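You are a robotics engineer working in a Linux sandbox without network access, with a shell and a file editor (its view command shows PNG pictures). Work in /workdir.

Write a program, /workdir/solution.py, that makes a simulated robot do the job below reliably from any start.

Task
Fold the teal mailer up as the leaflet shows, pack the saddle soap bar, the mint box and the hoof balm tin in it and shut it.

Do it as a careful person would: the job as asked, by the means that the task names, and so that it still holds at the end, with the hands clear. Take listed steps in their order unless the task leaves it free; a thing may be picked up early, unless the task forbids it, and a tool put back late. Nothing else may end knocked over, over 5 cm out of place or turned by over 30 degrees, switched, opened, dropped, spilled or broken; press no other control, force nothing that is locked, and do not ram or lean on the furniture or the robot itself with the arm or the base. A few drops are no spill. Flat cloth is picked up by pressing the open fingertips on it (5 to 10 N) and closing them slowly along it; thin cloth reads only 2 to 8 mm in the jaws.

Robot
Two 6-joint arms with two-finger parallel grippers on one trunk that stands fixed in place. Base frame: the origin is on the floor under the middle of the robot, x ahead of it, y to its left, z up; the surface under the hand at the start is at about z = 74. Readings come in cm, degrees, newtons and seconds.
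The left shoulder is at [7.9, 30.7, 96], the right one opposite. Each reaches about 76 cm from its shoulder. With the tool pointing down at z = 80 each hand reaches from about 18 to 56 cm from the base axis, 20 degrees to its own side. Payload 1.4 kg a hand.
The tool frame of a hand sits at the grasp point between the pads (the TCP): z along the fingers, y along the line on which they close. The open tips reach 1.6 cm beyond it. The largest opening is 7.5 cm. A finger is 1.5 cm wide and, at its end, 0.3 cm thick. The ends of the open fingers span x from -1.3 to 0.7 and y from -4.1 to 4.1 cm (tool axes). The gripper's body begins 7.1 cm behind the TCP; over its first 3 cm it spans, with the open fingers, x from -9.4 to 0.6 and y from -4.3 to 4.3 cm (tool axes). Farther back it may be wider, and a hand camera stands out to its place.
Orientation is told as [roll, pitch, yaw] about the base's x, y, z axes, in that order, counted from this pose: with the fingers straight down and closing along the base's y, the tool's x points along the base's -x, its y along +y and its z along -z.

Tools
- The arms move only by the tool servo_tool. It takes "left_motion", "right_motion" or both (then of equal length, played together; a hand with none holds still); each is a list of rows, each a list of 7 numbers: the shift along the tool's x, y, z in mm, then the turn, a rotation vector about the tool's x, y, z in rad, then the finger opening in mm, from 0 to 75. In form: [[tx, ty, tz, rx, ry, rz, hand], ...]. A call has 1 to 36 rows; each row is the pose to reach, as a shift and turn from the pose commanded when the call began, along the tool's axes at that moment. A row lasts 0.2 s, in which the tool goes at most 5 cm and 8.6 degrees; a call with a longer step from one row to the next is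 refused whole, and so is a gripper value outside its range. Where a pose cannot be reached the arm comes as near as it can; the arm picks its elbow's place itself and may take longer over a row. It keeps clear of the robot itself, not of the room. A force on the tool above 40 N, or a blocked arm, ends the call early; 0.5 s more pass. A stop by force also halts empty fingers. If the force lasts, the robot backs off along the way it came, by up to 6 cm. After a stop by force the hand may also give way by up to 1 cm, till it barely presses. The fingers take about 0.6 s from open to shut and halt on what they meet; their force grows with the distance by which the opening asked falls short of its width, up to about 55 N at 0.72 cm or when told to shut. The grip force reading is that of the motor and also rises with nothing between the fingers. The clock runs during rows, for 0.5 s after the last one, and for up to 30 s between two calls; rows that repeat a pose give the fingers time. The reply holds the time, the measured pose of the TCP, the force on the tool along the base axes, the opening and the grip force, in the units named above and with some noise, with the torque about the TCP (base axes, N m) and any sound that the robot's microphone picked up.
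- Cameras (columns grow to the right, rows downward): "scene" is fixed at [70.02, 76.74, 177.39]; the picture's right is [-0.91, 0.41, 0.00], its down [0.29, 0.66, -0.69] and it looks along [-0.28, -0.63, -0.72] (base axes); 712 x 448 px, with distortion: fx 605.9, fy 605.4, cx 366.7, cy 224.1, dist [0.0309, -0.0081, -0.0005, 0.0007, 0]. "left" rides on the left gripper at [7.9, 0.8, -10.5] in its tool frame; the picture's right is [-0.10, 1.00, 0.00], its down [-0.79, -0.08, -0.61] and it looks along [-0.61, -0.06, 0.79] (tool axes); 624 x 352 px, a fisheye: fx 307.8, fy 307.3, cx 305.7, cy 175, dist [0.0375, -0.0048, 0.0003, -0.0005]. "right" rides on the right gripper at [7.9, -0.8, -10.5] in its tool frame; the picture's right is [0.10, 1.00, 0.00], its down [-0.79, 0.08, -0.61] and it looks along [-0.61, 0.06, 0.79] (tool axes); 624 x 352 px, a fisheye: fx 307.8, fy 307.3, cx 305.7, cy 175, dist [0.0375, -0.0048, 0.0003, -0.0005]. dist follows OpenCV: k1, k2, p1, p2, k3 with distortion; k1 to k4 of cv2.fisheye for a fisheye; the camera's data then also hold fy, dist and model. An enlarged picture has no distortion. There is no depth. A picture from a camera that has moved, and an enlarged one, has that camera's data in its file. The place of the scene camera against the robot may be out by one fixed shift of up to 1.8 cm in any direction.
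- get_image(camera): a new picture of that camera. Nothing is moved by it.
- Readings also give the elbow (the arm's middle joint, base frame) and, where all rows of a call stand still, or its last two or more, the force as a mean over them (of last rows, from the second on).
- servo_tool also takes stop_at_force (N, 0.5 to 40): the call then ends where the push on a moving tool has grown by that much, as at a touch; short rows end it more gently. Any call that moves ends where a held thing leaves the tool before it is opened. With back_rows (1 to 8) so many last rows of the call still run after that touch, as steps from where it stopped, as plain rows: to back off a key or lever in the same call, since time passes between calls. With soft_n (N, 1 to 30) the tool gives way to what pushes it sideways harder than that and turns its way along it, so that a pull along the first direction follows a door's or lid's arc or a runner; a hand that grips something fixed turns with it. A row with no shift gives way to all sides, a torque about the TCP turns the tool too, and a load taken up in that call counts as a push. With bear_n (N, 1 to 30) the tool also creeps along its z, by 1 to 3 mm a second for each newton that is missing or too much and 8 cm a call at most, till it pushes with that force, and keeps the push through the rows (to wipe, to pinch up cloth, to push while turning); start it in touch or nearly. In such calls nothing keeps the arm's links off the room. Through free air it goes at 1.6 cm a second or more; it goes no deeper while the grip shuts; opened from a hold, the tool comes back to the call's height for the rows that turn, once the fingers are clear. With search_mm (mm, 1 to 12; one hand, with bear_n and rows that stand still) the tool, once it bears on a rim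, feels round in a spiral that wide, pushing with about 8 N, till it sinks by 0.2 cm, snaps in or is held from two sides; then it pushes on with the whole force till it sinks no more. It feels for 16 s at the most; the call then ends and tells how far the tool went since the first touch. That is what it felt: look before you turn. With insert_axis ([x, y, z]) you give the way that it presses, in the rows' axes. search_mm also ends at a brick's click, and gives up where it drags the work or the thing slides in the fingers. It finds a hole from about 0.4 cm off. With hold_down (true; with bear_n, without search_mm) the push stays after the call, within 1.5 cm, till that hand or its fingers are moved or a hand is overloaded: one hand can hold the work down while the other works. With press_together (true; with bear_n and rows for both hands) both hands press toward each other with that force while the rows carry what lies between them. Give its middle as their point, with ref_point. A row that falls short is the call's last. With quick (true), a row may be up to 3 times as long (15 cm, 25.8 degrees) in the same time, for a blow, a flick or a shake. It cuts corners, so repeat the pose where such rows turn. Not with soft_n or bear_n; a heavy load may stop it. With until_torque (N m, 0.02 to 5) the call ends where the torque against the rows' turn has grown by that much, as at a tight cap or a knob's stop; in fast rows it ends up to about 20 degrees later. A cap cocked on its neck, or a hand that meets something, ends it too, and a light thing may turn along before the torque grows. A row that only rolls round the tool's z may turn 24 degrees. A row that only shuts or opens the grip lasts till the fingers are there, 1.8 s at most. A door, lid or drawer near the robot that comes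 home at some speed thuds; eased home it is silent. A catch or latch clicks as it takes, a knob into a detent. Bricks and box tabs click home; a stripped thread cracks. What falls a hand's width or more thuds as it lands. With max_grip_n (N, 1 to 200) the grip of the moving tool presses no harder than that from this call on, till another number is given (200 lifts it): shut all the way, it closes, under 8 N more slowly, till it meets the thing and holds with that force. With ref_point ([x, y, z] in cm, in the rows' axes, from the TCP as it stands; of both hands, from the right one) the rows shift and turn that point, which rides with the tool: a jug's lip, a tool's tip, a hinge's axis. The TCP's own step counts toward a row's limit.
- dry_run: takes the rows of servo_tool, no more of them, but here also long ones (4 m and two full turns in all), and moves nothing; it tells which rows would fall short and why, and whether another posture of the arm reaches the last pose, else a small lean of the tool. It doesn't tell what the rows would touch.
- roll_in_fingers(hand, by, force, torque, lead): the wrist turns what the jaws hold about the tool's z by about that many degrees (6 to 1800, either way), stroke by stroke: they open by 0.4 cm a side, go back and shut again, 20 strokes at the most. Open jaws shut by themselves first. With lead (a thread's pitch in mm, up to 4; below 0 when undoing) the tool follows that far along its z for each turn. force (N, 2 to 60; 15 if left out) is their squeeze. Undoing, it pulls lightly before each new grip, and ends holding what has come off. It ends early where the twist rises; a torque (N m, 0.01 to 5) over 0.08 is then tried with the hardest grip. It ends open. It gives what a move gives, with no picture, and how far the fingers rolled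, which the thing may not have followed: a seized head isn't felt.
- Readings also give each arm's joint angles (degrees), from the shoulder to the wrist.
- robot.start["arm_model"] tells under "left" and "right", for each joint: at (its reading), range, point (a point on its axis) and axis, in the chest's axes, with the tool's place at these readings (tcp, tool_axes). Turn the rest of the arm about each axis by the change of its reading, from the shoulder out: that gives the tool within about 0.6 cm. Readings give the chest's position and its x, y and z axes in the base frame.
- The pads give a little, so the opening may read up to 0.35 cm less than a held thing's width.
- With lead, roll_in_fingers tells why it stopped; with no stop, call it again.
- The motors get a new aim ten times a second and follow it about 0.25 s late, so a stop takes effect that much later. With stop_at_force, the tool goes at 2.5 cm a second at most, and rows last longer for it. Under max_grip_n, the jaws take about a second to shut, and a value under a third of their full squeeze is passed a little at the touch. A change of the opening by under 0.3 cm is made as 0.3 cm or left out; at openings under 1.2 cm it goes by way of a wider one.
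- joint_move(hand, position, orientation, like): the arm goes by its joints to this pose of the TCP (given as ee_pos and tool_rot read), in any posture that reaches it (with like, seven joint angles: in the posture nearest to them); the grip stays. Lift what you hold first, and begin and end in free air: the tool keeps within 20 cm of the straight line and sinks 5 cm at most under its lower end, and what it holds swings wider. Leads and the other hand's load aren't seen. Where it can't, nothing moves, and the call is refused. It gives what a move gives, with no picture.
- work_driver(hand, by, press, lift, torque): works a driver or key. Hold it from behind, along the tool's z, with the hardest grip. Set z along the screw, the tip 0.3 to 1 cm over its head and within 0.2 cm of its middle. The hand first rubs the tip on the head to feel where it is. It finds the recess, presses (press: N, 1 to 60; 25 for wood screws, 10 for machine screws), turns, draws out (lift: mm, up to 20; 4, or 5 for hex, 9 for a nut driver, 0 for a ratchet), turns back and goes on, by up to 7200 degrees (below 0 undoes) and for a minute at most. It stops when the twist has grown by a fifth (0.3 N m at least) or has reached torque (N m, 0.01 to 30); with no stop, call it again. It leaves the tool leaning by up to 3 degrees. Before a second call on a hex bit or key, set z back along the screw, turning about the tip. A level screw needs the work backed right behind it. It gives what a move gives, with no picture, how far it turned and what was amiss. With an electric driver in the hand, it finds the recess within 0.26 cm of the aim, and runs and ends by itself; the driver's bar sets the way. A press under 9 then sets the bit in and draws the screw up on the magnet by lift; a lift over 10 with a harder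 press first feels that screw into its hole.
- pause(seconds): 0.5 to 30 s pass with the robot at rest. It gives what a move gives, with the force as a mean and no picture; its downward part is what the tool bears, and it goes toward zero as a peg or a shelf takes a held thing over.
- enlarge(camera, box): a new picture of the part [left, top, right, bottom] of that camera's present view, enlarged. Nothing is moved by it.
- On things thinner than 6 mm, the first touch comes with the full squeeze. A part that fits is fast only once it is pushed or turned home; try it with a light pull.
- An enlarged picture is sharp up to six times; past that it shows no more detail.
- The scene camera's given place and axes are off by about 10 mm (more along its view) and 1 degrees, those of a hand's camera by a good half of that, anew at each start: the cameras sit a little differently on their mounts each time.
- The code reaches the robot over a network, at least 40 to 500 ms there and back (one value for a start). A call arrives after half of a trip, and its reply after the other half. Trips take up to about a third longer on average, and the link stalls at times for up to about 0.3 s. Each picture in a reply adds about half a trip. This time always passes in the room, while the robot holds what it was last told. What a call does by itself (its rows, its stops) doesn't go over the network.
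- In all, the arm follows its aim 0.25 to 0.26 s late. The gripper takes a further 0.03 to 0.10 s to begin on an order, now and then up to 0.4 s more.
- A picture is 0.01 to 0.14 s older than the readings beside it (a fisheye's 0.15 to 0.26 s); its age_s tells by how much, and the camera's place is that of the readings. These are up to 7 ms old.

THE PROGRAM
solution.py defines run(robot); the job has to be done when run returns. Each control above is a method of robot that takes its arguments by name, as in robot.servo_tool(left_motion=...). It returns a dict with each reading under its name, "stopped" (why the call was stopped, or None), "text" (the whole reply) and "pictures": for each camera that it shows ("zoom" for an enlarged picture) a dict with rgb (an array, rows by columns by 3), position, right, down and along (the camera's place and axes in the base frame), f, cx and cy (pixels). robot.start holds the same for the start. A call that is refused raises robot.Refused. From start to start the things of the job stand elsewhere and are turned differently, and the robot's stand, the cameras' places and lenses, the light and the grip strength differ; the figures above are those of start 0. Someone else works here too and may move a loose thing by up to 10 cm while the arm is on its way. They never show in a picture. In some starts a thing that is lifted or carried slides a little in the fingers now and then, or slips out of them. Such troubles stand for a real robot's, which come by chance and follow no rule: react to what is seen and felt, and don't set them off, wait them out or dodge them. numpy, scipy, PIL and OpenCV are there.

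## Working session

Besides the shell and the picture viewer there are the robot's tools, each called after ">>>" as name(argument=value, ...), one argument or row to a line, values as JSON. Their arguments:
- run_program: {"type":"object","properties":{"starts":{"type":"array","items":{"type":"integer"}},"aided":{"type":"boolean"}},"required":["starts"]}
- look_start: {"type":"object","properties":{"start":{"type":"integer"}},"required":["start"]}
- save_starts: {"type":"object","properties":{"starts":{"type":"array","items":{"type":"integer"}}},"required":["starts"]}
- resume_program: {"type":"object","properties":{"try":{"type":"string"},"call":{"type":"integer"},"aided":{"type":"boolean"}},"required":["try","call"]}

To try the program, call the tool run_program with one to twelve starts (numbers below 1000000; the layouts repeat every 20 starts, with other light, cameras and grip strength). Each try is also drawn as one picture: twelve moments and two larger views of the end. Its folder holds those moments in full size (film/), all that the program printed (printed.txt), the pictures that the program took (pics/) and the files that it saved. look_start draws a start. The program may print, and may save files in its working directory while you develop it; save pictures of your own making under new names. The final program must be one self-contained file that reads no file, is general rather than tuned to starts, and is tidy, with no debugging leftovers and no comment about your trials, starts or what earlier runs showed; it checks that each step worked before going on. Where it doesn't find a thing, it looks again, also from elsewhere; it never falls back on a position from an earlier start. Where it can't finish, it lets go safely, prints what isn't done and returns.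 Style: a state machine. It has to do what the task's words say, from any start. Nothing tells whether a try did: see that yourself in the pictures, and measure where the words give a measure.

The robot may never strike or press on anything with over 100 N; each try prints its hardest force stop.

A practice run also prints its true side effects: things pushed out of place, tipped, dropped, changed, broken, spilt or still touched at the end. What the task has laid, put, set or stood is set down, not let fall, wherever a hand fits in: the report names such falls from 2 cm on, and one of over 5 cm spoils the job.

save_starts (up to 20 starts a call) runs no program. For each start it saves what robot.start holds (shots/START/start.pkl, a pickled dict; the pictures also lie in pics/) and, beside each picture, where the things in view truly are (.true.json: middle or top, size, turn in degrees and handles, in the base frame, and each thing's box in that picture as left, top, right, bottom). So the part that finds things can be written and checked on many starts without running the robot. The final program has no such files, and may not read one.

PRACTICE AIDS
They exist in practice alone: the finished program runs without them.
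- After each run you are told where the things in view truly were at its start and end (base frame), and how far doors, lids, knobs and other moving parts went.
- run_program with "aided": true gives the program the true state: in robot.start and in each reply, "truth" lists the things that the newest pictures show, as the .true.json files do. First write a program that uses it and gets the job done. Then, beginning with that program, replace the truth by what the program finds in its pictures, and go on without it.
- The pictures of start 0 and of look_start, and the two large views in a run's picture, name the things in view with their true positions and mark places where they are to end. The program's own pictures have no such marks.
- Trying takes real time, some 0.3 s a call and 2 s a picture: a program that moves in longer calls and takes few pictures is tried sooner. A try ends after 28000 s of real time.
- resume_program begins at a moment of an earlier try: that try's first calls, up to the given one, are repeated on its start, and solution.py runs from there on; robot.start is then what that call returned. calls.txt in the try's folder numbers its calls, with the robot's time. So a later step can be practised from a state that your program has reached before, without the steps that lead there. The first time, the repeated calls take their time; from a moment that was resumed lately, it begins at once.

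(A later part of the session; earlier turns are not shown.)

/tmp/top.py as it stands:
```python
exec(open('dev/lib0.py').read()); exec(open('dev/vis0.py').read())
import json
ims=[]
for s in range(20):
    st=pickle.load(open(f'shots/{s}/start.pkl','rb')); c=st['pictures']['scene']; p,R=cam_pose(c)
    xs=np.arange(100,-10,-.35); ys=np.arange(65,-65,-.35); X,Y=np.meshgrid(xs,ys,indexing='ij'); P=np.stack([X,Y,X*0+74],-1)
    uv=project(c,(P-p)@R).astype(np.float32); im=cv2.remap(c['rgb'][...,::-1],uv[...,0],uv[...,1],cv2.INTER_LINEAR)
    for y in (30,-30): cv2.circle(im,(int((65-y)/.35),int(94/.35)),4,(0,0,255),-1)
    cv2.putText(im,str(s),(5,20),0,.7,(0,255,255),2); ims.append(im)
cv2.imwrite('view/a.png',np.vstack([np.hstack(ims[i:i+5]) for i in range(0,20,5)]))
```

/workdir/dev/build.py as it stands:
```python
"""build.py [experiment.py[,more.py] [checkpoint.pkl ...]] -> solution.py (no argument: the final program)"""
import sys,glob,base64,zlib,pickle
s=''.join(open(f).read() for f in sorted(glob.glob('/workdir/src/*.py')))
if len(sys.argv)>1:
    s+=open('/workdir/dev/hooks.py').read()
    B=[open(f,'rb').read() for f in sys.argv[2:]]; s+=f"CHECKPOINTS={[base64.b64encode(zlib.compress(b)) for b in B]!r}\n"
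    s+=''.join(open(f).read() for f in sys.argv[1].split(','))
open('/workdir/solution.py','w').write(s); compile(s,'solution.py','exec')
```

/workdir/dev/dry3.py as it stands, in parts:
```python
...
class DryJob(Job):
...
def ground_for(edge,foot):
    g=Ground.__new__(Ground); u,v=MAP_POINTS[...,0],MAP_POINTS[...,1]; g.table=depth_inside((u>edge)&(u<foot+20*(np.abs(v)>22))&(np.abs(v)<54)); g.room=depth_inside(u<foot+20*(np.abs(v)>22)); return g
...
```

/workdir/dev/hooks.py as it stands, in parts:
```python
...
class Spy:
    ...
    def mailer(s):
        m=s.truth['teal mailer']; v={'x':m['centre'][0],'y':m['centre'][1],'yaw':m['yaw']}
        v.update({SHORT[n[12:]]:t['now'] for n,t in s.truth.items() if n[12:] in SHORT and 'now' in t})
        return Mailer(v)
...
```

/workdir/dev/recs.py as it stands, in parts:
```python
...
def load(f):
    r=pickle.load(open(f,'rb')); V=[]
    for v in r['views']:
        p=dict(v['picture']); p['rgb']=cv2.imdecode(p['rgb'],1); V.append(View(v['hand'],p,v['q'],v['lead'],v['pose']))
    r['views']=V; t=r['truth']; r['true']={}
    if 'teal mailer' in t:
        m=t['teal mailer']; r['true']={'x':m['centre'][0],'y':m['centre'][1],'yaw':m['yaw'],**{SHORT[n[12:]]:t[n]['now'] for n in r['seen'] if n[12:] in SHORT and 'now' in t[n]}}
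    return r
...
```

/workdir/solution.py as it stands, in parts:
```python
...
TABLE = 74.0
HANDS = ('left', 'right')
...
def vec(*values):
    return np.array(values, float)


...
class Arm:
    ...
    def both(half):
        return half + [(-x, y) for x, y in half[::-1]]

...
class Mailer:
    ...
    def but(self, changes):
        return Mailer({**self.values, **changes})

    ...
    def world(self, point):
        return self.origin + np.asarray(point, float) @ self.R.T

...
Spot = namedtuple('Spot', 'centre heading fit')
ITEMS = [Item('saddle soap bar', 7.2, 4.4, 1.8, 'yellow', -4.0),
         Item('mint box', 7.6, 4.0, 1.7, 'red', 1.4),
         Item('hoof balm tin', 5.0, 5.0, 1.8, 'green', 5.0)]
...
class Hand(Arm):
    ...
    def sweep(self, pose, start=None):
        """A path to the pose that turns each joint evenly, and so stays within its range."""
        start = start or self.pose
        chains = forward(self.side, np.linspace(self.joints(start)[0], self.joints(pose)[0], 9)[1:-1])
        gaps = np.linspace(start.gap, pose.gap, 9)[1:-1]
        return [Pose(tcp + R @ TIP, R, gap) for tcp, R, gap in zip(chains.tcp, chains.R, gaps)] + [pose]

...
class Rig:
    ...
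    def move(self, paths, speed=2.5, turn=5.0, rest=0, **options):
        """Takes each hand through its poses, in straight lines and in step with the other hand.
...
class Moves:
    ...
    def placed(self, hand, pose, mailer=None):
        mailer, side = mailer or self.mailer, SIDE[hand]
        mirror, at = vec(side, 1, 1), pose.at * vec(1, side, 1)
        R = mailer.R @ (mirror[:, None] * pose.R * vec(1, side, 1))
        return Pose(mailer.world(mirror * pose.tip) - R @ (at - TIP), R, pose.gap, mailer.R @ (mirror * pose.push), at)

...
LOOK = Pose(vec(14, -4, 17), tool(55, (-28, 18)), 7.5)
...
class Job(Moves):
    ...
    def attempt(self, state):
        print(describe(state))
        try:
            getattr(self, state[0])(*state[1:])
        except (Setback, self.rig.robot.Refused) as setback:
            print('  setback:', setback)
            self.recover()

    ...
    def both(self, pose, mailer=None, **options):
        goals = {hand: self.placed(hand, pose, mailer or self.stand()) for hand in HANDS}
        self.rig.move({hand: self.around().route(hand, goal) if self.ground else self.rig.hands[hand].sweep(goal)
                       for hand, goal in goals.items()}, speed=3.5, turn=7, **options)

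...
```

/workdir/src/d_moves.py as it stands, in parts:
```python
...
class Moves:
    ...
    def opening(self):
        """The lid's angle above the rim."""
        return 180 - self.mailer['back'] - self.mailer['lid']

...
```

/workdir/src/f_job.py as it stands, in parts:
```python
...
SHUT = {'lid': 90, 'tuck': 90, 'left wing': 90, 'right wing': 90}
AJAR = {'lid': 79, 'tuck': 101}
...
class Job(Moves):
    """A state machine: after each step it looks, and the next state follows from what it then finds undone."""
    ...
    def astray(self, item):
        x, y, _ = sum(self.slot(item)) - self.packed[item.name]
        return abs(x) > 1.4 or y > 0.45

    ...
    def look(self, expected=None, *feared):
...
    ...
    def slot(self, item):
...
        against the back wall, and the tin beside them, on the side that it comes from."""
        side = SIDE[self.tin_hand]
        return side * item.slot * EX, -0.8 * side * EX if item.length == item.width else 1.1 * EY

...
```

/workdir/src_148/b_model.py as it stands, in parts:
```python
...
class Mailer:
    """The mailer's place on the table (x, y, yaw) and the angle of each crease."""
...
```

```bash
cd /workdir; cat > dev/dry4.py <<'P'
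exec(open('/workdir/dev/dry3.py').read().split("if __name__=='__main__':\n  st")[0])
DryJob.look=lambda j,e=None,*f: (setattr(j,'mailer',j.mailer.but(e or {})),j.both(LOOK))
st=pickle.load(open('/workdir/shots/7/start.pkl','rb'))
class R: start=st; Refused=KeyError
def new(y=-6):
    j=DryJob(R); j.rig.__class__=DryRig; j.rig.job=j; j.rig.last=''; j.ground=ground_for(14,72); j.width=0
    j.mailer=M(38,y,-90,front=89,back=90,lid=-48,left_wing=8,right_wing=8,**{f'{h} {p}':90 for h in HANDS for p in ('outer','top','inner','front ear','back ear')})
    j.tin_hand='right'; j.rig.move({h:a.sweep(j.placed(h,LOOK,j.mailer)) for h,a in j.rig.hands.items()}); return j
for k,(x,y) in ((0,(-4.46,.47)),(1,(.5,.3)),(2,(5.8,-1.5))):
    j=new(); item=ITEMS[k]; j.packed[item.name]=vec(x,y,0); j.true={item:Spot(j.mailer.world(sum(j.slot(item))),0,1)}
    print(item.name,j.astray(item)); j.attempt(('settle',item.name)); print(j.astray(item),j.packed)
j=new(0); j.true={i:Spot(vec(*p,TABLE),30,1) for i,p in zip(ITEMS,((45,30),(36,38),(42,-30)))}; j.spots=dict(j.true)
for i in ITEMS: j.attempt(('pack',i.name)); print(j.astray(i),j.packed[i.name])
P
timeout 170 python3 dev/dry4.py 2>&1 | tail -50; python3 dev/build.py; python3 -m pyflakes solution.py 2>&1 | head; python3 -c "import ast;ast.parse(open('/workdir/solution.py').read())"
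```

```text
saddle soap bar True
settle saddle soap bar
   shut:890 card 0.0@0/4 rfinger/front
   clasp:917 card 0.0@0/7 rfinger/front
   unclasp:930 card 0.0@0/15 rfinger/front
False {'saddle soap bar': array([-4. ,  1.1,  0. ])}
mint box True
settle mint box
   shut:890 card 0.0@0/4 lfinger/front
   clasp:917 card 0.0@0/7 lfinger/front
   slide_in_box:1243 hands 2.3@7/8 
   slide_in_box:1244 hands 2.1@2/5 
   slide_in_box:1245 hands 2.3@0/9 
   slide_in_box:1247 hands 2.4@4/22 
   unclasp:930 card 0.0@0/15 lfinger/front
False {'mint box': array([1.4, 1.1, 0. ])}
hoof balm tin True
settle hoof balm tin
   shut:890 card 0.0@0/4 lfinger/front
   clasp:917 card 0.0@0/7 lfinger/front
   unclasp:930 card 0.0@0/15 lfinger/front
False {'hoof balm tin': array([ 4.2, -0. ,  0. ])}
pack saddle soap bar
   take left [30.  12.   7.5]
   set_down:1575 card 0.3@0/4 lfinger/left inner
True [-4.  0.  0.]
pack mint box
   take left [30.  12.   7.5]
True [ 1.4 -0.   0. ]
pack hoof balm tin
   make_room:2202 card -0.0@6/9 rfinger/right top
   make_room:2203 card 0.4@0/8 rfinger/right top
   take right [ 0.  12.   7.5]
   set_down:1575 card 0.5@0/4 rfinger/back
False [ 5. -0.  0.]
python3.13: No module named pyflakes
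```

```bash
cd /workdir; cat > dev/lk2.py <<'P'
exec(open('/workdir/dev/recs.py').read())
r=load('/workdir/runs/148_start136/rec_444_look.pkl')
class Rg:
    clicked=False
    def view(s,h): return next(v for v in r['views'] if v.hand==h)
j=Job.__new__(Job); j.rig=Rg(); j.mailer=Mailer(r['mailer']); j.locked=set(HANDS); j.both=lambda *a,**k:None
j.look(SHUT,AJAR); print(j.opening(),j.lost)
j.look(); print(j.opening())
P
python3 dev/lk2.py; diff <(cat src_148/*.py) <(cat src/*.py)
```

```text
7.639445609803374 False
7.622974041296175
1234a1235,1248
>     def slide_in_box(self, hand, top, way):
>         """Slides a thing along that way under the fingertips; top is the middle of its top."""
>         start = np.clip(top + vec(0.8, -1, 0), (0, -1.8, 0), (5.2, 1, HEIGHT))
> 
>         def pose(part, rise=0.0, push=NO_PUSH):
>             place = start + part * way
>             return Pose(place + rise * EZ, tool(5, (np.interp(place[0], (1.5, 5.2), (-28, -14)), 8)), 0, push)
> 
>         self.go(hand, pose(0, 9))
>         self.go(hand, pose(0, 2), speed=1.5)
>         self.go(hand, pose(0), pose(0, 0, -6 * EZ), speed=0.6, rest=2)
>         self.go(hand, *(pose(part, 0, 3 * unit(way) - 6 * EZ) for part in (0.05, 0.5, 1)), speed=0.5, rest=3)
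>         self.go(hand, pose(1), pose(1, 9), Pose(vec(20, -2, 15), tool(10, (-25, 15))), speed=1.5)
> 
1614a1629
> AJAR = {'lid': 79, 'tuck': 101}
1623a1639,1642
> def item_named(name):
>     return next(item for item in ITEMS if item.name == name)
> 
> 
1684c1703
<         self.spots, self.packed, self.locked = {}, set(), set()
---
>         self.spots, self.packed, self.locked = {}, {}, set()
1739a1759,1760
>             if self.astray(item) and self.tries['settle', item.name] < 2:
>                 return 'settle', item.name
1764a1786,1789
>     def astray(self, item):
>         x, y, _ = sum(self.slot(item)) - self.packed[item.name]
>         return abs(x) > 1.4 or y > 0.45
> 
1785,1786c1810,1812
<     def look(self, expected=None):
<         """Finds the mailer anew, starting from the creases' expected angles; if need be, from elsewhere too."""
---
>     def look(self, expected=None, *feared):
>         """Finds the mailer anew, starting from the creases' expected angles and from any feared ones;
>         if need be, from elsewhere too."""
1795c1821,1822
<             mailer, agreement = self.measure(views, self.mailer)
---
>             mailer, agreement = max((self.measure(views, self.mailer.but(angles)) for angles in ({}, *feared)),
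>                                     key=lambda result: result[1])
2036c2063
<         self.look(SHUT)
---
>         self.look(SHUT, AJAR)
2043c2070
<         self.look(SHUT)
---
>         self.look(SHUT, AJAR)
2103c2130
<         item = next(item for item in ITEMS if item.name == name)
---
>         item = item_named(name)
2116a2144,2149
>     def slot(self, item):
>         """Where the thing is lowered into the box, and how far it is then slid. The boxes go side by side
>         against the back wall, and the tin beside them, on the side that it comes from."""
>         side = SIDE[self.tin_hand]
>         return side * item.slot * EX, -0.8 * side * EX if item.length == item.width else 1.1 * EY
> 
2118,2119c2151
<         """The boxes go in side by side against the back wall, and the tin beside them, on the side that it comes from."""
<         item = next(item for item in ITEMS if item.name == name)
---
>         item = item_named(name)
2131c2163
<         hand, mailer = grasp.hand, self.mailer
---
>         hand, mailer, (place, slide) = grasp.hand, self.mailer, self.slot(item)
2133c2165
<         slot, beside = mailer.world(side * item.slot * EX), mailer.world(vec(19 * SIDE[hand], -1, 0))
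---
>         slot, beside = mailer.world(place), mailer.world(vec(19 * SIDE[hand], -1, 0))
2136,2137c2168,2169
<         self.rig.move({hand: [over(place, grasp, HEIGHT + 1.8, 0) for place in (beside, slot)]}, rest=4)
<         self.carrier.set_down(item, grasp, slot, CARD, mailer.R @ (-0.8 * side * EX if tin else 1.1 * EY))
---
>         self.rig.move({hand: [over(point, grasp, HEIGHT + 1.8, 0) for point in (beside, slot)]}, rest=4)
>         self.carrier.set_down(item, grasp, slot, CARD, mailer.R @ slide)
2146,2147c2178,2179
<         if self.find(item, [view], True):
<             self.packed.add(item.name)
---
>         if spot := self.find(item, [view], True):
>             self.packed[item.name] = self.mailer.local(spot.centre) * vec(1, 1, 0)
2148a2181,2192
> 
>     def settle(self, name):
>         """Slides a thing in the box to its slot: else the tuck flap or a wing would land on it.
>         One whose end is hidden by the front wall lies farther forward than it seems."""
>         item, place = item_named(name), self.packed[name]
>         hand, way = 'right' if place[0] > 0 else 'left', sum(self.slot(item)) - place
>         mirror = vec(SIDE[hand], 1, 1)
>         self.go(hand, Pose(vec(20, -2, 15), tool(10, (-25, 15))))
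>         self.clasp(OTHER[hand], force=14, height=3, opening=4)
>         self.slide_in_box(hand, mirror * place + (CARD + item.height) * EZ, mirror * way + 1.4 * (way[1] > 0.45) * EY)
>         self.unclasp(OTHER[hand])
>         self.check_packed(item, hand)
```

```bash
cd /workdir; python3 dev/build.py; cp solution.py final_149.py; rm -rf src_149; cp -r src src_149; wc -l solution.py; grep -n "pickle\|open(\|truth\|import " solution.py
```

```text
2207 solution.py
6:import re
7:from collections import Counter, namedtuple
8:from functools import partial
10:import cv2
11:import numpy as np
12:from scipy.optimize import least_squares
13:from scipy.spatial import KDTree
14:from scipy.spatial.transform import Rotation
```

>>> run_program(
  starts=[140,141,142,143,144,145,146,147,148,149],
)

```text
start 140: the program ran to its end; ended at 1204 s after 466 calls; force stops 0; side effects: none; picture: runs/149_start140/film.png
truly, at the start (base frame, cm): teal mailer middle [23.3, -9.7, 74.1], turned -127.0 degrees; saddle soap bar middle [62.7, 8.7, 74.9], turned -147.0 degrees; teal mailer inside top [23.6, -10.0, 74.3], turned -127.0 degrees; mint box middle [42.1, 12.4, 74.8], turned 122.0 degrees; hoof balm tin middle [26.0, -44.4, 74.9], turned 56.0 degrees; teal mailer right lid wing middle [30.1, -28.0, 74.1], turned to 0.0 degrees (shut 90.0, open 0.0); teal mailer right back ear middle [23.0, -23.6, 74.1], turned to 0.0 degrees (shut 90.0, open 0.0); teal mailer lid middle [36.4, -19.7, 74.1], turned to -0.0 degrees (shut 90.0, open 0.0); teal mailer back wall middle [29.9, -14.7, 74.1], turned to -0.0 degrees (shut 90.0, open 0.0); teal mailer tuck flap middle [42.6, -24.4, 74.1], turned to -0.0 degrees (shut 90.0, open 0.0); teal mailer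 right outer wall middle [15.8, -19.7, 74.1], turned to -0.0 degrees (shut 90.0, open 0.0); teal mailer right wall top middle [13.7, -22.5, 74.1], turned to -0.0 degrees (shut 90.0, open 0.0); teal mailer left lid wing middle [42.8, -11.3, 74.1], turned to 0.0 degrees (shut 90.0, open 0.0); teal mailer right inner wall middle [11.6, -25.2, 74.1], turned to -0.0 degrees (shut 90.0, open 0.0); teal mailer left back ear middle [36.6, -5.7, 74.1], turned to 0.0 degrees (shut 90.0, open 0.0); mailer leaflet middle [58.2, -38.3, 87.3], turned -137.0 degrees
truly, at the end (base frame, cm): teal mailer left wall top middle [37.5, 13.2, 80.5], turned to 80.2 degrees (shut 90.0, open 0.0); teal mailer right wall top middle [37.8, -4.8, 80.5], turned to 81.7 degrees (shut 90.0, open 0.0); teal mailer left lid wing middle [37.7, 12.3, 77.9], turned to 91.8 degrees (shut 90.0, open 0.0); teal mailer left outer wall middle [37.5, 13.5, 77.3], turned to 89.6 degrees (shut 90.0, open 0.0); teal mailer left inner wall middle [37.5, 12.8, 77.5], turned to 99.0 degrees (shut 90.0, open 0.0); teal mailer right outer wall middle [37.8, -5.2, 77.3], turned to 89.6 degrees (shut 90.0, open 0.0); teal mailer right inner wall middle [37.8, -4.4, 77.5], turned to 97.6 degrees (shut 90.0, open 0.0); teal mailer lid middle [37.7, 4.2, 80.2], turned to 91.4 degrees (shut 90.0, open 0.0); teal mailer front wall middle [32.5, 4.1, 77.3], turned to 89.2 degrees (shut 90.0, open 0.0); teal mailer back wall middle [42.8, 4.3, 77.3], turned to 91.2 degrees (shut 90.0, open 0.0); mailer leaflet middle [58.2, -38.3, 87.3], turned -137.0 degrees
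truly, parts that move: teal mailer right lid wing turns from 90 (shut) to 0 (open) degrees: 0 at the start, -0.7 to 153.9 on the way, 89.1 at the end; teal mailer right back ear turns from 90 (shut) to 0 (open) degrees: 0 at the start, -73.1 to 172 on the way, 89.5 at the end; teal mailer lid turns from 90 (shut) to 0 (open) degrees: -0 at the start, -86 to 91.5 on the way, 91.4 at the end; teal mailer back wall turns from 90 (shut) to 0 (open) degrees: -0 at the start, -0.2 to 159.5 on the way, 91.2 at the end; teal mailer tuck flap turns from 90 (shut) to 0 (open) degrees: -0 at the start, -0 to 139.3 on the way, 88.2 at the end; teal mailer right outer wall turns from 90 (shut) to 0 (open) degrees: -0 at the start, -0 to 90.5 on the way, 89.6 at the end; teal mailer right wall top turns from 90 (shut) to 0 (open) degrees: -0 at the start, -0 to 99.3 on the way, 81.7 at the end; teal mailer left lid wing turns from 90 (shut) to 0 (open) degrees: 0 at the start, 0 to 159.6 on the way, 91.8 at the end
survey
park saddle soap bar
park mint box
shift
shift
calibrate
shift
crease
shift
back wall
front wall
ears right
back upright
ears left
back upright
side left
shift
side right
pack saddle soap bar
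settle saddle soap bar
pack mint box
pack hoof balm tin
tuck
wing right
close
The mailer is folded, packed and shut.

start 141: the program ran to its end; ended at 1429 s after 543 calls; force stops 0; side effects: none; picture: runs/149_start141/film.png
truly, at the start (base frame, cm): teal mailer middle [22.1, -4.3, 74.1], turned -105.0 degrees; saddle soap bar middle [38.5, 22.3, 74.9], turned -6.0 degrees; teal mailer inside top [22.5, -4.4, 74.3], turned -105.0 degrees; mint box middle [20.4, 25.9, 74.8], turned -141.0 degrees; hoof balm tin middle [37.0, -32.6, 74.9], turned 38.0 degrees; teal mailer right back ear middle [27.2, -17.3, 74.1], turned to 0.0 degrees (shut 90.0, open 0.0); teal mailer left wall top middle [26.2, 11.1, 74.1], turned to -0.0 degrees (shut 90.0, open 0.0); teal mailer left outer wall middle [25.3, 7.8, 74.1], turned to -0.0 degrees (shut 90.0, open 0.0); teal mailer left inner wall middle [27.1, 14.4, 74.1], turned to -0.0 degrees (shut 90.0, open 0.0); teal mailer right lid wing middle [35.4, -18.7, 74.1], turned to 0.0 degrees (shut 90.0, open 0.0); teal mailer back wall middle [30.2, -6.5, 74.1], turned to -0.0 degrees (shut 90.0, open 0.0); teal mailer left front ear middle [17.1, 8.6, 74.1], turned to -0.0 degrees (shut 90.0, open 0.0); teal mailer left back ear middle [32.9, 4.5, 74.1], turned to 0.0 degrees (shut 90.0, open 0.0); teal mailer right outer wall middle [19.0, -16.4, 74.1], turned to -0.0 degrees (shut 90.0, open 0.0); teal mailer lid middle [38.0, -8.5, 74.1], turned to -0.0 degrees (shut 90.0, open 0.0); teal mailer right wall top middle [18.1, -19.8, 74.1], turned to -0.0 degrees (shut 90.0, open 0.0)
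truly, at the end (base frame, cm): teal mailer left wall top middle [39.5, 8.4, 80.5], turned to 80.9 degrees (shut 90.0, open 0.0); teal mailer right wall top middle [38.8, -9.6, 80.5], turned to 81.2 degrees (shut 90.0, open 0.0); teal mailer left lid wing middle [39.6, 7.5, 77.9], turned to 91.6 degrees (shut 90.0, open 0.0); teal mailer left outer wall middle [39.5, 8.7, 77.3], turned to 89.6 degrees (shut 90.0, open 0.0); teal mailer left inner wall middle [39.5, 8.0, 77.5], turned to 98.4 degrees (shut 90.0, open 0.0); teal mailer right lid wing middle [39.0, -8.9, 77.9], turned to 89.3 degrees (shut 90.0, open 0.0); teal mailer right outer wall middle [38.8, -10.0, 77.3], turned to 89.6 degrees (shut 90.0, open 0.0); teal mailer right inner wall middle [38.8, -9.3, 77.5], turned to 98.1 degrees (shut 90.0, open 0.0); teal mailer lid middle [39.2, -0.6, 80.2], turned to 91.4 degrees (shut 90.0, open 0.0); teal mailer front wall middle [34.0, -0.4, 77.3], turned to 89.2 degrees (shut 90.0, open 0.0); teal mailer tuck flap middle [34.3, -0.4, 77.2], turned to 88.2 degrees (shut 90.0, open 0.0); teal mailer back wall middle [44.2, -0.8, 77.3], turned to 91.2 degrees (shut 90.0, open 0.0); mailer leaflet middle [68.7, -10.5, 87.3], turned -86.0 degrees
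truly, parts that move: teal mailer right back ear turns from 90 (shut) to 0 (open) degrees: 0 at the start, -76.2 to 156.2 on the way, 89.5 at the end; teal mailer left wall top turns from 90 (shut) to 0 (open) degrees: -0 at the start, -0 to 99.3 on the way, 80.9 at the end; teal mailer left outer wall turns from 90 (shut) to 0 (open) degrees: -0 at the start, -0 to 90.7 on the way, 89.6 at the end; teal mailer left inner wall turns from 90 (shut) to 0 (open) degrees: -0 at the start, -0 to 105.1 on the way, 98.4 at the end; teal mailer right lid wing turns from 90 (shut) to 0 (open) degrees: 0 at the start, 0 to 161.4 on the way, 89.3 at the end; teal mailer back wall turns from 90 (shut) to 0 (open) degrees: -0 at the start, -0.2 to 160.5 on the way, 91.2 at the end; teal mailer left front ear turns from 90 (shut) to 0 (open) degrees: -0 at the start, -31.1 to 172 on the way, 89.5 at the end; teal mailer left back ear turns from 90 (shut) to 0 (open) degrees: 0 at the start, -76.2 to 172 on the way, 89.5 at the end
survey
park saddle soap bar
park hoof balm tin
shift
shift
shift
shift
shift
shift
shift
shift
calibrate
crease
shift
back wall
front wall
ears left
back upright
ears right
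back upright
side right
side left
shift
pack saddle soap bar
pack mint box
pack hoof balm tin
tuck
wing right
wing right
shift
square wing left
square wing right
close
The mailer is folded, packed and shut.

start 142: the program ran to its end; ended at 1086 s after 430 calls; force stops 0; side effects: none; picture: runs/149_start142/film.png
truly, at the start (base frame, cm): teal mailer middle [34.2, 9.2, 74.1], turned -88.0 degrees; saddle soap bar middle [41.1, 51.0, 74.9], turned 147.0 degrees; teal mailer inside top [34.6, 9.2, 74.3], turned -88.0 degrees; mint box middle [48.9, 35.1, 74.8], turned 125.0 degrees; hoof balm tin middle [42.7, -18.8, 74.9], turned -44.0 degrees; teal mailer right front ear middle [26.5, -2.4, 74.1], turned to -0.0 degrees (shut 90.0, open 0.0); teal mailer front wall middle [26.0, 8.8, 74.1], turned to 0.0 degrees (shut 90.0, open 0.0); teal mailer right outer wall middle [34.7, -3.3, 74.1], turned to -0.0 degrees (shut 90.0, open 0.0); teal mailer right wall top middle [34.8, -6.8, 74.1], turned to -0.0 degrees (shut 90.0, open 0.0); teal mailer left wall top middle [33.6, 25.1, 74.1], turned to -0.0 degrees (shut 90.0, open 0.0); teal mailer left inner wall middle [33.5, 28.5, 74.1], turned to -0.0 degrees (shut 90.0, open 0.0); teal mailer left outer wall middle [33.8, 21.6, 74.1], turned to -0.0 degrees (shut 90.0, open 0.0); teal mailer left front ear middle [25.7, 20.1, 74.1], turned to -0.0 degrees (shut 90.0, open 0.0); teal mailer right inner wall middle [35.0, -10.2, 74.1], turned to -0.0 degrees (shut 90.0, open 0.0); teal mailer right back ear middle [42.8, -1.8, 74.1], turned to 0.0 degrees (shut 90.0, open 0.0); teal mailer left back ear middle [42.0, 20.7, 74.1], turned to 0.0 degrees (shut 90.0, open 0.0)
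truly, at the end (base frame, cm): teal mailer right wall top middle [38.8, -10.1, 80.5], turned to 80.1 degrees (shut 90.0, open 0.0); teal mailer left wall top middle [39.2, 8.0, 80.5], turned to 81.0 degrees (shut 90.0, open 0.0); teal mailer right lid wing middle [38.9, -9.3, 77.9], turned to 89.4 degrees (shut 90.0, open 0.0); teal mailer right outer wall middle [38.8, -10.4, 77.3], turned to 89.6 degrees (shut 90.0, open 0.0); teal mailer right inner wall middle [38.8, -9.7, 77.5], turned to 99.1 degrees (shut 90.0, open 0.0); teal mailer left lid wing middle [39.3, 7.1, 77.9], turned to 90.9 degrees (shut 90.0, open 0.0); teal mailer left outer wall middle [39.2, 8.3, 77.3], turned to 89.6 degrees (shut 90.0, open 0.0); teal mailer left inner wall middle [39.2, 7.6, 77.5], turned to 98.3 degrees (shut 90.0, open 0.0); teal mailer lid middle [39.0, -1.0, 80.2], turned to 91.4 degrees (shut 90.0, open 0.0); teal mailer front wall middle [33.8, -0.9, 77.3], turned to 89.2 degrees (shut 90.0, open 0.0); teal mailer back wall middle [44.1, -1.2, 77.3], turned to 91.2 degrees (shut 90.0, open 0.0); mailer leaflet middle [74.1, 5.2, 87.3], turned -98.0 degrees
truly, parts that move: teal mailer right front ear turns from 90 (shut) to 0 (open) degrees: -0 at the start, -54.5 to 164.3 on the way, 89.5 at the end; teal mailer front wall turns from 90 (shut) to 0 (open) degrees: 0 at the start, 0 to 153.8 on the way, 89.2 at the end; teal mailer right outer wall turns from 90 (shut) to 0 (open) degrees: -0 at the start, -0 to 90.4 on the way, 89.6 at the end; teal mailer right wall top turns from 90 (shut) to 0 (open) degrees: -0 at the start, -0.1 to 99.7 on the way, 80.1 at the end; teal mailer left wall top turns from 90 (shut) to 0 (open) degrees: -0 at the start, -0 to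 99.3 on the way, 81 at the end; teal mailer left inner wall turns from 90 (shut) to 0 (open) degrees: -0 at the start, -0 to 107.2 on the way, 98.3 at the end; teal mailer left outer wall turns from 90 (shut) to 0 (open) degrees: -0 at the start, -0 to 90.6 on the way, 89.6 at the end; teal mailer left front ear turns from 90 (shut) to 0 (open) degrees: -0 at the start, -54.5 to 165 on the way, 89.5 at the end
survey
park hoof balm tin
shift
calibrate
crease
shift
back wall
front wall
ears left
back upright
ears right
back upright
side right
shift
side left
pack saddle soap bar
pack mint box
pack hoof balm tin
tuck
wing right
square wing left
close
The mailer is folded, packed and shut.

start 143: the program ran to its end; ended at 1169 s after 451 calls; force stops 0; side effects: none; picture: runs/149_start143/film.png
truly, at the start (base frame, cm): teal mailer middle [25.2, 0.0, 74.1], turned -106.0 degrees; saddle soap bar middle [54.7, 31.5, 74.9], turned -75.0 degrees; teal mailer inside top [25.6, -0.2, 74.3], turned -106.0 degrees; mint box middle [48.2, 19.9, 74.8], turned 176.0 degrees; hoof balm tin middle [27.1, -41.9, 74.9], turned -137.0 degrees; teal mailer right back ear middle [29.9, -13.1, 74.1], turned to 0.0 degrees (shut 90.0, open 0.0); teal mailer right lid wing middle [38.0, -14.7, 74.1], turned to 0.0 degrees (shut 90.0, open 0.0); teal mailer right outer wall middle [21.7, -12.0, 74.1], turned to -0.0 degrees (shut 90.0, open 0.0); teal mailer right wall top middle [20.7, -15.4, 74.1], turned to -0.0 degrees (shut 90.0, open 0.0); teal mailer back wall middle [33.2, -2.4, 74.1], turned to -0.0 degrees (shut 90.0, open 0.0); teal mailer right inner wall middle [19.8, -18.7, 74.1], turned to -0.0 degrees (shut 90.0, open 0.0); teal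 mailer lid middle [41.0, -4.6, 74.1], turned to -0.0 degrees (shut 90.0, open 0.0); teal mailer right front ear middle [14.2, -8.6, 74.1], turned to -0.0 degrees (shut 90.0, open 0.0); teal mailer tuck flap middle [48.4, -6.8, 74.1], turned to -0.0 degrees (shut 90.0, open 0.0); teal mailer front wall middle [17.2, 2.3, 74.1], turned to 0.0 degrees (shut 90.0, open 0.0); teal mailer left back ear middle [36.2, 8.5, 74.1], turned to 0.0 degrees (shut 90.0, open 0.0)
truly, at the end (base frame, cm): teal mailer right wall top middle [37.3, -13.6, 80.5], turned to 80.5 degrees (shut 90.0, open 0.0); teal mailer left wall top middle [37.8, 4.4, 80.5], turned to 81.8 degrees (shut 90.0, open 0.0); teal mailer right lid wing middle [37.5, -12.8, 77.9], turned to 89.2 degrees (shut 90.0, open 0.0); teal mailer left lid wing middle [37.9, 3.5, 77.9], turned to 90.9 degrees (shut 90.0, open 0.0); teal mailer right outer wall middle [37.3, -14.0, 77.3], turned to 89.6 degrees (shut 90.0, open 0.0); teal mailer left outer wall middle [37.8, 4.7, 77.3], turned to 89.6 degrees (shut 90.0, open 0.0); teal mailer right inner wall middle [37.3, -13.3, 77.5], turned to 98.8 degrees (shut 90.0, open 0.0); teal mailer left inner wall middle [37.8, 4.0, 77.5], turned to 97.5 degrees (shut 90.0, open 0.0); teal mailer lid middle [37.6, -4.6, 80.2], turned to 91.4 degrees (shut 90.0, open 0.0); teal mailer front wall middle [32.4, -4.5, 77.3], turned to 89.2 degrees (shut 90.0, open 0.0); teal mailer back wall middle [42.6, -4.7, 77.3], turned to 91.2 degrees (shut 90.0, open 0.0); mailer leaflet middle [68.7, -1.9, 87.3], turned -89.0 degrees
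truly, parts that move: teal mailer right back ear turns from 90 (shut) to 0 (open) degrees: 0 at the start, -74.5 to 155.4 on the way, 89.5 at the end; teal mailer right lid wing turns from 90 (shut) to 0 (open) degrees: 0 at the start, 0 to 171.6 on the way, 89.2 at the end; teal mailer right outer wall turns from 90 (shut) to 0 (open) degrees: -0 at the start, -0.1 to 90.4 on the way, 89.6 at the end; teal mailer right wall top turns from 90 (shut) to 0 (open) degrees: -0 at the start, -0 to 99.5 on the way, 80.5 at the end; teal mailer back wall turns from 90 (shut) to 0 (open) degrees: -0 at the start, -0.1 to 160 on the way, 91.2 at the end; teal mailer right inner wall turns from 90 (shut) to 0 (open) degrees: -0 at the start, -0 to 108.5 on the way, 98.8 at the end; teal mailer lid turns from 90 (shut) to 0 (open) degrees: -0 at the start, -87.6 to 91.5 on the way, 91.4 at the end; teal mailer right front ear turns from 90 (shut) to 0 (open) degrees: -0 at the start, -27.1 to 165.8 on the way, 89.5 at the end
survey
park mint box
shift
calibrate
crease
shift
back wall
front wall
ears left
back upright
ears right
back upright
side right
side left
pack saddle soap bar
pack mint box
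pack hoof balm tin
tuck
shift
wing left
wing right
square wing left
square wing right
close
The mailer is folded, packed and shut.

start 144: the program ran to its end; ended at 1211 s after 430 calls; force stops 0; side effects: none; picture: runs/149_start144/film.png
truly, at the start (base frame, cm): teal mailer middle [28.5, 1.9, 74.1], turned -127.0 degrees; saddle soap bar middle [53.1, 22.9, 74.9], turned -68.0 degrees; teal mailer inside top [28.8, 1.6, 74.3], turned -127.0 degrees; mint box middle [24.1, 24.9, 74.8], turned -44.0 degrees; hoof balm tin middle [42.1, -35.9, 74.9], turned -6.0 degrees; teal mailer right back ear middle [28.2, -12.0, 74.1], turned to 0.0 degrees (shut 90.0, open 0.0); teal mailer left wall top middle [38.1, 14.6, 74.1], turned to -0.0 degrees (shut 90.0, open 0.0); teal mailer left inner wall middle [40.2, 17.3, 74.1], turned to -0.0 degrees (shut 90.0, open 0.0); teal mailer right lid wing middle [35.3, -16.4, 74.1], turned to 0.0 degrees (shut 90.0, open 0.0); teal mailer left outer wall middle [36.0, 11.8, 74.1], turned to -0.0 degrees (shut 90.0, open 0.0); teal mailer left front ear middle [28.7, 15.8, 74.1], turned to -0.0 degrees (shut 90.0, open 0.0); teal mailer right outer wall middle [21.0, -8.1, 74.1], turned to -0.0 degrees (shut 90.0, open 0.0); teal mailer back wall middle [35.1, -3.1, 74.1], turned to -0.0 degrees (shut 90.0, open 0.0); teal mailer right wall top middle [18.9, -10.9, 74.1], turned to -0.0 degrees (shut 90.0, open 0.0); teal mailer lid middle [41.6, -8.0, 74.1], turned to -0.0 degrees (shut 90.0, open 0.0); teal mailer left back ear middle [41.8, 5.9, 74.1], turned to 0.0 degrees (shut 90.0, open 0.0)
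truly, at the end (base frame, cm): teal mailer right wall top middle [37.8, -10.0, 80.5], turned to 81.0 degrees (shut 90.0, open 0.0); teal mailer left wall top middle [38.4, 8.0, 80.5], turned to 81.4 degrees (shut 90.0, open 0.0); teal mailer right lid wing middle [37.9, -9.2, 77.9], turned to 90.4 degrees (shut 90.0, open 0.0); teal mailer right outer wall middle [37.7, -10.3, 77.3], turned to 89.6 degrees (shut 90.0, open 0.0); teal mailer right inner wall middle [37.8, -9.6, 77.5], turned to 98.2 degrees (shut 90.0, open 0.0); teal mailer left lid wing middle [38.5, 7.2, 77.9], turned to 90.3 degrees (shut 90.0, open 0.0); teal mailer left outer wall middle [38.4, 8.4, 77.3], turned to 89.6 degrees (shut 90.0, open 0.0); teal mailer left inner wall middle [38.4, 7.6, 77.5], turned to 97.9 degrees (shut 90.0, open 0.0); teal mailer lid middle [38.1, -1.0, 80.2], turned to 91.4 degrees (shut 90.0, open 0.0); teal mailer front wall middle [32.9, -0.8, 77.3], turned to 89.2 degrees (shut 90.0, open 0.0); teal mailer back wall middle [43.2, -1.2, 77.3], turned to 91.2 degrees (shut 90.0, open 0.0); mailer leaflet middle [73.5, -11.6, 87.3], turned -93.0 degrees
truly, parts that move: teal mailer right back ear turns from 90 (shut) to 0 (open) degrees: 0 at the start, -77.7 to 156.2 on the way, 89.5 at the end; teal mailer left wall top turns from 90 (shut) to 0 (open) degrees: -0 at the start, -0 to 98.3 on the way, 81.4 at the end; teal mailer left inner wall turns from 90 (shut) to 0 (open) degrees: -0 at the start, -0 to 103.4 on the way, 97.9 at the end; teal mailer right lid wing turns from 90 (shut) to 0 (open) degrees: 0 at the start, 0 to 155.4 on the way, 90.4 at the end; teal mailer left outer wall turns from 90 (shut) to 0 (open) degrees: -0 at the start, -0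 to 90.6 on the way, 89.6 at the end; teal mailer left front ear turns from 90 (shut) to 0 (open) degrees: -0 at the start, -35 to 166.4 on the way, 89.5 at the end; teal mailer right outer wall turns from 90 (shut) to 0 (open) degrees: -0 at the start, -0 to 90.5 on the way, 89.6 at the end; teal mailer back wall turns from 90 (shut) to 0 (open) degrees: -0 at the start, -0.2 to 160.9 on the way, 91.2 at the end
survey
shift
shift
calibrate
crease
back wall
shift
front wall
ears left
back upright
ears right
back upright
side right
shift
side left
pack saddle soap bar
pack mint box
pack hoof balm tin
tuck
wing right
square wing left
close
The mailer is folded, packed and shut.

start 145: the program ran to its end; ended at 1191 s after 459 calls; force stops 0; side effects: none; picture: runs/149_start145/film.png
truly, at the start (base frame, cm): teal mailer middle [28.3, 13.3, 74.1], turned -108.0 degrees; saddle soap bar middle [25.3, 42.3, 74.9], turned 120.0 degrees; teal mailer inside top [28.7, 13.2, 74.3], turned -108.0 degrees; mint box middle [46.2, 44.2, 74.8], turned 177.0 degrees; hoof balm tin middle [38.7, -12.9, 74.9], turned -73.0 degrees; teal mailer right outer wall middle [24.4, 1.4, 74.1], turned to -0.0 degrees (shut 90.0, open 0.0); teal mailer right wall top middle [23.3, -1.9, 74.1], turned to -0.0 degrees (shut 90.0, open 0.0); teal mailer right back ear middle [32.6, 0.0, 74.1], turned to 0.0 degrees (shut 90.0, open 0.0); teal mailer right inner wall middle [22.3, -5.1, 74.1], turned to -0.0 degrees (shut 90.0, open 0.0); teal mailer right front ear middle [17.1, 5.2, 74.1], turned to -0.0 degrees (shut 90.0, open 0.0); teal mailer back wall middle [36.2, 10.7, 74.1], turned to -0.0 degrees (shut 90.0, open 0.0); teal mailer right lid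 wing middle [40.6, -1.9, 74.1], turned to 0.0 degrees (shut 90.0, open 0.0); teal mailer front wall middle [20.5, 15.9, 74.1], turned to 0.0 degrees (shut 90.0, open 0.0); teal mailer left front ear middle [24.1, 26.5, 74.1], turned to -0.0 degrees (shut 90.0, open 0.0); teal mailer lid middle [44.0, 8.1, 74.1], turned to -0.0 degrees (shut 90.0, open 0.0); teal mailer left wall top middle [33.4, 28.5, 74.1], turned to -0.0 degrees (shut 90.0, open 0.0)
truly, at the end (base frame, cm): teal mailer right wall top middle [39.8, -9.9, 80.5], turned to 82.6 degrees (shut 90.0, open 0.0); teal mailer left wall top middle [39.9, 8.1, 80.5], turned to 82.1 degrees (shut 90.0, open 0.0); teal mailer right lid wing middle [39.9, -9.1, 77.9], turned to 89.1 degrees (shut 90.0, open 0.0); teal mailer right outer wall middle [39.7, -10.2, 77.3], turned to 89.6 degrees (shut 90.0, open 0.0); teal mailer right inner wall middle [39.8, -9.5, 77.5], turned to 96.7 degrees (shut 90.0, open 0.0); teal mailer left lid wing middle [40.0, 7.2, 77.9], turned to 92.6 degrees (shut 90.0, open 0.0); teal mailer left outer wall middle [39.9, 8.5, 77.3], turned to 89.6 degrees (shut 90.0, open 0.0); teal mailer left inner wall middle [39.9, 7.7, 77.5], turned to 97.2 degrees (shut 90.0, open 0.0); teal mailer lid middle [39.9, -0.9, 80.2], turned to 91.4 degrees (shut 90.0, open 0.0); teal mailer front wall middle [34.6, -0.8, 77.3], turned to 89.2 degrees (shut 90.0, open 0.0); teal mailer back wall middle [44.9, -0.9, 77.3], turned to 91.2 degrees (shut 90.0, open 0.0); mailer leaflet middle [73.8, 5.1, 87.3], turned -91.0 degrees
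truly, parts that move: teal mailer right outer wall turns from 90 (shut) to 0 (open) degrees: -0 at the start, -0 to 90.5 on the way, 89.6 at the end; teal mailer right wall top turns from 90 (shut) to 0 (open) degrees: -0 at the start, -0 to 100 on the way, 82.6 at the end; teal mailer right back ear turns from 90 (shut) to 0 (open) degrees: 0 at the start, -74.1 to 158.3 on the way, 89.5 at the end; teal mailer right inner wall turns from 90 (shut) to 0 (open) degrees: -0 at the start, -0 to 102.9 on the way, 96.7 at the end; teal mailer right front ear turns from 90 (shut) to 0 (open) degrees: -0 at the start, -50.9 to 156.2 on the way, 89.5 at the end; teal mailer back wall turns from 90 (shut) to 0 (open) degrees: -0 at the start, -0.1 to 159.8 on the way, 91.2 at the end; teal mailer right lid wing turns from 90 (shut) to 0 (open) degrees: 0 at the start, 0 to 162.3 on the way, 89.1 at the end; teal mailer front wall turns from 90 (shut) to 0 (open) degrees: 0 at the start, 0 to 152.9 on the way, 89.2 at the end
survey
park hoof balm tin
shift
shift
calibrate
crease
shift
back wall
front wall
ears left
back upright
ears right
back upright
side right
side left
shift
pack saddle soap bar
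pack mint box
pack hoof balm tin
tuck
wing right
wing right
square wing left
square wing right
close
The mailer is folded, packed and shut.

start 146: the program ran to its end; ended at 1176 s after 449 calls; force stops 0; side effects: none; picture: runs/149_start146/film.png
truly, at the start (base frame, cm): teal mailer middle [37.4, 12.2, 74.1], turned -78.0 degrees; saddle soap bar middle [50.7, 35.1, 74.9], turned -104.0 degrees; teal mailer inside top [37.8, 12.3, 74.3], turned -78.0 degrees; mint box middle [44.7, 51.2, 74.8], turned -71.0 degrees; hoof balm tin middle [58.2, -5.8, 74.9], turned -14.0 degrees; teal mailer right front ear middle [31.8, -0.5, 74.1], turned to -0.0 degrees (shut 90.0, open 0.0); teal mailer front wall middle [29.3, 10.5, 74.1], turned to 0.0 degrees (shut 90.0, open 0.0); teal mailer right outer wall middle [40.1, 0.0, 74.1], turned to -0.0 degrees (shut 90.0, open 0.0); teal mailer right wall top middle [40.8, -3.4, 74.1], turned to -0.0 degrees (shut 90.0, open 0.0); teal mailer right inner wall middle [41.5, -6.7, 74.1], turned to -0.0 degrees (shut 90.0, open 0.0); teal mailer left wall top middle [34.1, 27.9, 74.1], turned to -0.0 degrees (shut 90.0, open 0.0); teal mailer left inner wall middle [33.3, 31.2, 74.1], turned to -0.0 degrees (shut 90.0, open 0.0); teal mailer left front ear middle [27.1, 21.5, 74.1], turned to -0.0 degrees (shut 90.0, open 0.0); teal mailer left outer wall middle [34.8, 24.4, 74.1], turned to -0.0 degrees (shut 90.0, open 0.0); teal mailer right back ear middle [47.8, 2.9, 74.1], turned to 0.0 degrees (shut 90.0, open 0.0); teal mailer back wall middle [45.6, 14.0, 74.1], turned to -0.0 degrees (shut 90.0, open 0.0)
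truly, at the end (base frame, cm): teal mailer right wall top middle [38.2, -9.3, 80.5], turned to 81.1 degrees (shut 90.0, open 0.0); teal mailer left wall top middle [38.6, 8.7, 80.5], turned to 82.9 degrees (shut 90.0, open 0.0); teal mailer right lid wing middle [38.4, -8.6, 77.9], turned to 89.1 degrees (shut 90.0, open 0.0); teal mailer right outer wall middle [38.2, -9.7, 77.3], turned to 89.6 degrees (shut 90.0, open 0.0); teal mailer left lid wing middle [38.8, 7.8, 77.9], turned to 91.8 degrees (shut 90.0, open 0.0); teal mailer right inner wall middle [38.2, -9.0, 77.5], turned to 98.2 degrees (shut 90.0, open 0.0); teal mailer left outer wall middle [38.7, 9.0, 77.3], turned to 89.6 degrees (shut 90.0, open 0.0); teal mailer left inner wall middle [38.6, 8.3, 77.5], turned to 96.4 degrees (shut 90.0, open 0.0); teal mailer lid middle [38.4, -0.3, 80.2], turned to 91.4 degrees (shut 90.0, open 0.0); teal mailer front wall middle [33.2, -0.2, 77.3], turned to 89.2 degrees (shut 90.0, open 0.0); teal mailer back wall middle [43.5, -0.4, 77.3], turned to 91.2 degrees (shut 90.0, open 0.0)
truly, parts that move: teal mailer right front ear turns from 90 (shut) to 0 (open) degrees: -0 at the start, -55.9 to 162.1 on the way, 89.5 at the end; teal mailer front wall turns from 90 (shut) to 0 (open) degrees: 0 at the start, 0 to 154.3 on the way, 89.2 at the end; teal mailer right outer wall turns from 90 (shut) to 0 (open) degrees: -0 at the start, -0 to 90.5 on the way, 89.6 at the end; teal mailer right wall top turns from 90 (shut) to 0 (open) degrees: -0 at the start, -0 to 99.8 on the way, 81.1 at the end; teal mailer right inner wall turns from 90 (shut) to 0 (open) degrees: -0 at the start, -0 to 103.6 on the way, 98.2 at the end; teal mailer left wall top turns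 from 90 (shut) to 0 (open) degrees: -0 at the start, -0 to 99.3 on the way, 82.9 at the end; teal mailer left inner wall turns from 90 (shut) to 0 (open) degrees: -0 at the start, -0 to 98.7 on the way, 96.4 at the end; teal mailer left front ear turns from 90 (shut) to 0 (open) degrees: -0 at the start, -55.9 to 172 on the way, 89.5 at the end
survey
park hoof balm tin
shift
shift
calibrate
crease
back wall
front wall
ears left
back upright
ears right
back upright
side right
shift
side left
pack saddle soap bar
pack mint box
pack hoof balm tin
tuck
wing right
wing right
square wing left
square wing right
close
The mailer is folded, packed and shut.

start 147: the program ran to its end; ended at 1201 s after 458 calls; force stops 0; side effects: none; picture: runs/149_start147/film.png
truly, at the start (base frame, cm): teal mailer middle [38.3, -1.0, 74.1], turned -90.0 degrees; saddle soap bar middle [64.7, 21.2, 74.9], turned -48.0 degrees; teal mailer inside top [38.7, -1.0, 74.3], turned -90.0 degrees; mint box middle [52.5, 30.1, 74.8], turned 78.0 degrees; hoof balm tin middle [36.5, -51.7, 74.9], turned 162.0 degrees; teal mailer left inner wall middle [38.4, 18.4, 74.1], turned to -0.0 degrees (shut 90.0, open 0.0); teal mailer left wall top middle [38.3, 15.0, 74.1], turned to -0.0 degrees (shut 90.0, open 0.0); teal mailer left outer wall middle [38.3, 11.5, 74.1], turned to -0.0 degrees (shut 90.0, open 0.0); teal mailer left front ear middle [30.2, 10.3, 74.1], turned to -0.0 degrees (shut 90.0, open 0.0); teal mailer left back ear middle [46.5, 10.2, 74.1], turned to 0.0 degrees (shut 90.0, open 0.0); teal mailer right front ear middle [30.0, -12.2, 74.1], turned to -0.0 degrees (shut 90.0, open 0.0); teal mailer front wall middle [30.0, -1.0, 74.1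], turned to 0.0 degrees (shut 90.0, open 0.0); teal mailer left lid wing middle [54.7, 9.4, 74.1], turned to 0.0 degrees (shut 90.0, open 0.0); teal mailer right outer wall middle [38.2, -13.5, 74.1], turned to -0.0 degrees (shut 90.0, open 0.0); teal mailer right wall top middle [38.2, -17.0, 74.1], turned to -0.0 degrees (shut 90.0, open 0.0); teal mailer back wall middle [46.6, -1.0, 74.1], turned to -0.0 degrees (shut 90.0, open 0.0)
truly, at the end (base frame, cm): teal mailer left wall top middle [39.5, 8.6, 80.5], turned to 82.4 degrees (shut 90.0, open 0.0); teal mailer right wall top middle [39.4, -9.4, 80.5], turned to 81.4 degrees (shut 90.0, open 0.0); teal mailer left lid wing middle [39.7, 7.7, 77.9], turned to 91.3 degrees (shut 90.0, open 0.0); teal mailer left outer wall middle [39.5, 8.9, 77.3], turned to 89.6 degrees (shut 90.0, open 0.0); teal mailer right lid wing middle [39.6, -8.5, 77.9], turned to 91.5 degrees (shut 90.0, open 0.0); teal mailer right outer wall middle [39.4, -9.8, 77.3], turned to 89.6 degrees (shut 90.0, open 0.0); teal mailer left inner wall middle [39.5, 8.2, 77.5], turned to 96.9 degrees (shut 90.0, open 0.0); teal mailer right inner wall middle [39.4, -9.0, 77.5], turned to 97.9 degrees (shut 90.0, open 0.0); teal mailer lid middle [39.5, -0.4, 80.2], turned to 91.4 degrees (shut 90.0, open 0.0); teal mailer front wall middle [34.3, -0.4, 77.3], turned to 89.2 degrees (shut 90.0, open 0.0)
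truly, parts that move: teal mailer left inner wall turns from 90 (shut) to 0 (open) degrees: -0 at the start, -0 to 103.6 on the way, 96.9 at the end; teal mailer left wall top turns from 90 (shut) to 0 (open) degrees: -0 at the start, -0 to 99.4 on the way, 82.4 at the end; teal mailer left outer wall turns from 90 (shut) to 0 (open) degrees: -0 at the start, -0 to 90.5 on the way, 89.6 at the end; teal mailer left front ear turns from 90 (shut) to 0 (open) degrees: -0 at the start, -35 to 162.6 on the way, 89.5 at the end; teal mailer left back ear turns from 90 (shut) to 0 (open) degrees: 0 at the start, -75.8 to 172 on the way, 89.5 at the end; teal mailer right front ear turns from 90 (shut) to 0 (open) degrees: -0 at the start, -35 to 171.9 on the way, 89.5 at the end; teal mailer front wall turns from 90 (shut) to 0 (open) degrees: 0 at the start, 0 to 148.8 on the way, 89.2 at the end; teal mailer left lid wing turns from 90 (shut) to 0 (open) degrees: 0 at the start, -4.9 to 172 on the way, 91.3 at the end
survey
calibrate
crease
back wall
front wall
ears left
back upright
ears right
back upright
side right
shift
side left
pack saddle soap bar
pack mint box
pack hoof balm tin
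tuck
tuck
shift
wing right
wing right
square wing left
square wing right
close
The mailer is folded, packed and shut.

start 148: the program ran to its end; ended at 1304 s after 477 calls; force stops 0; side effects: none; picture: runs/149_start148/film.png
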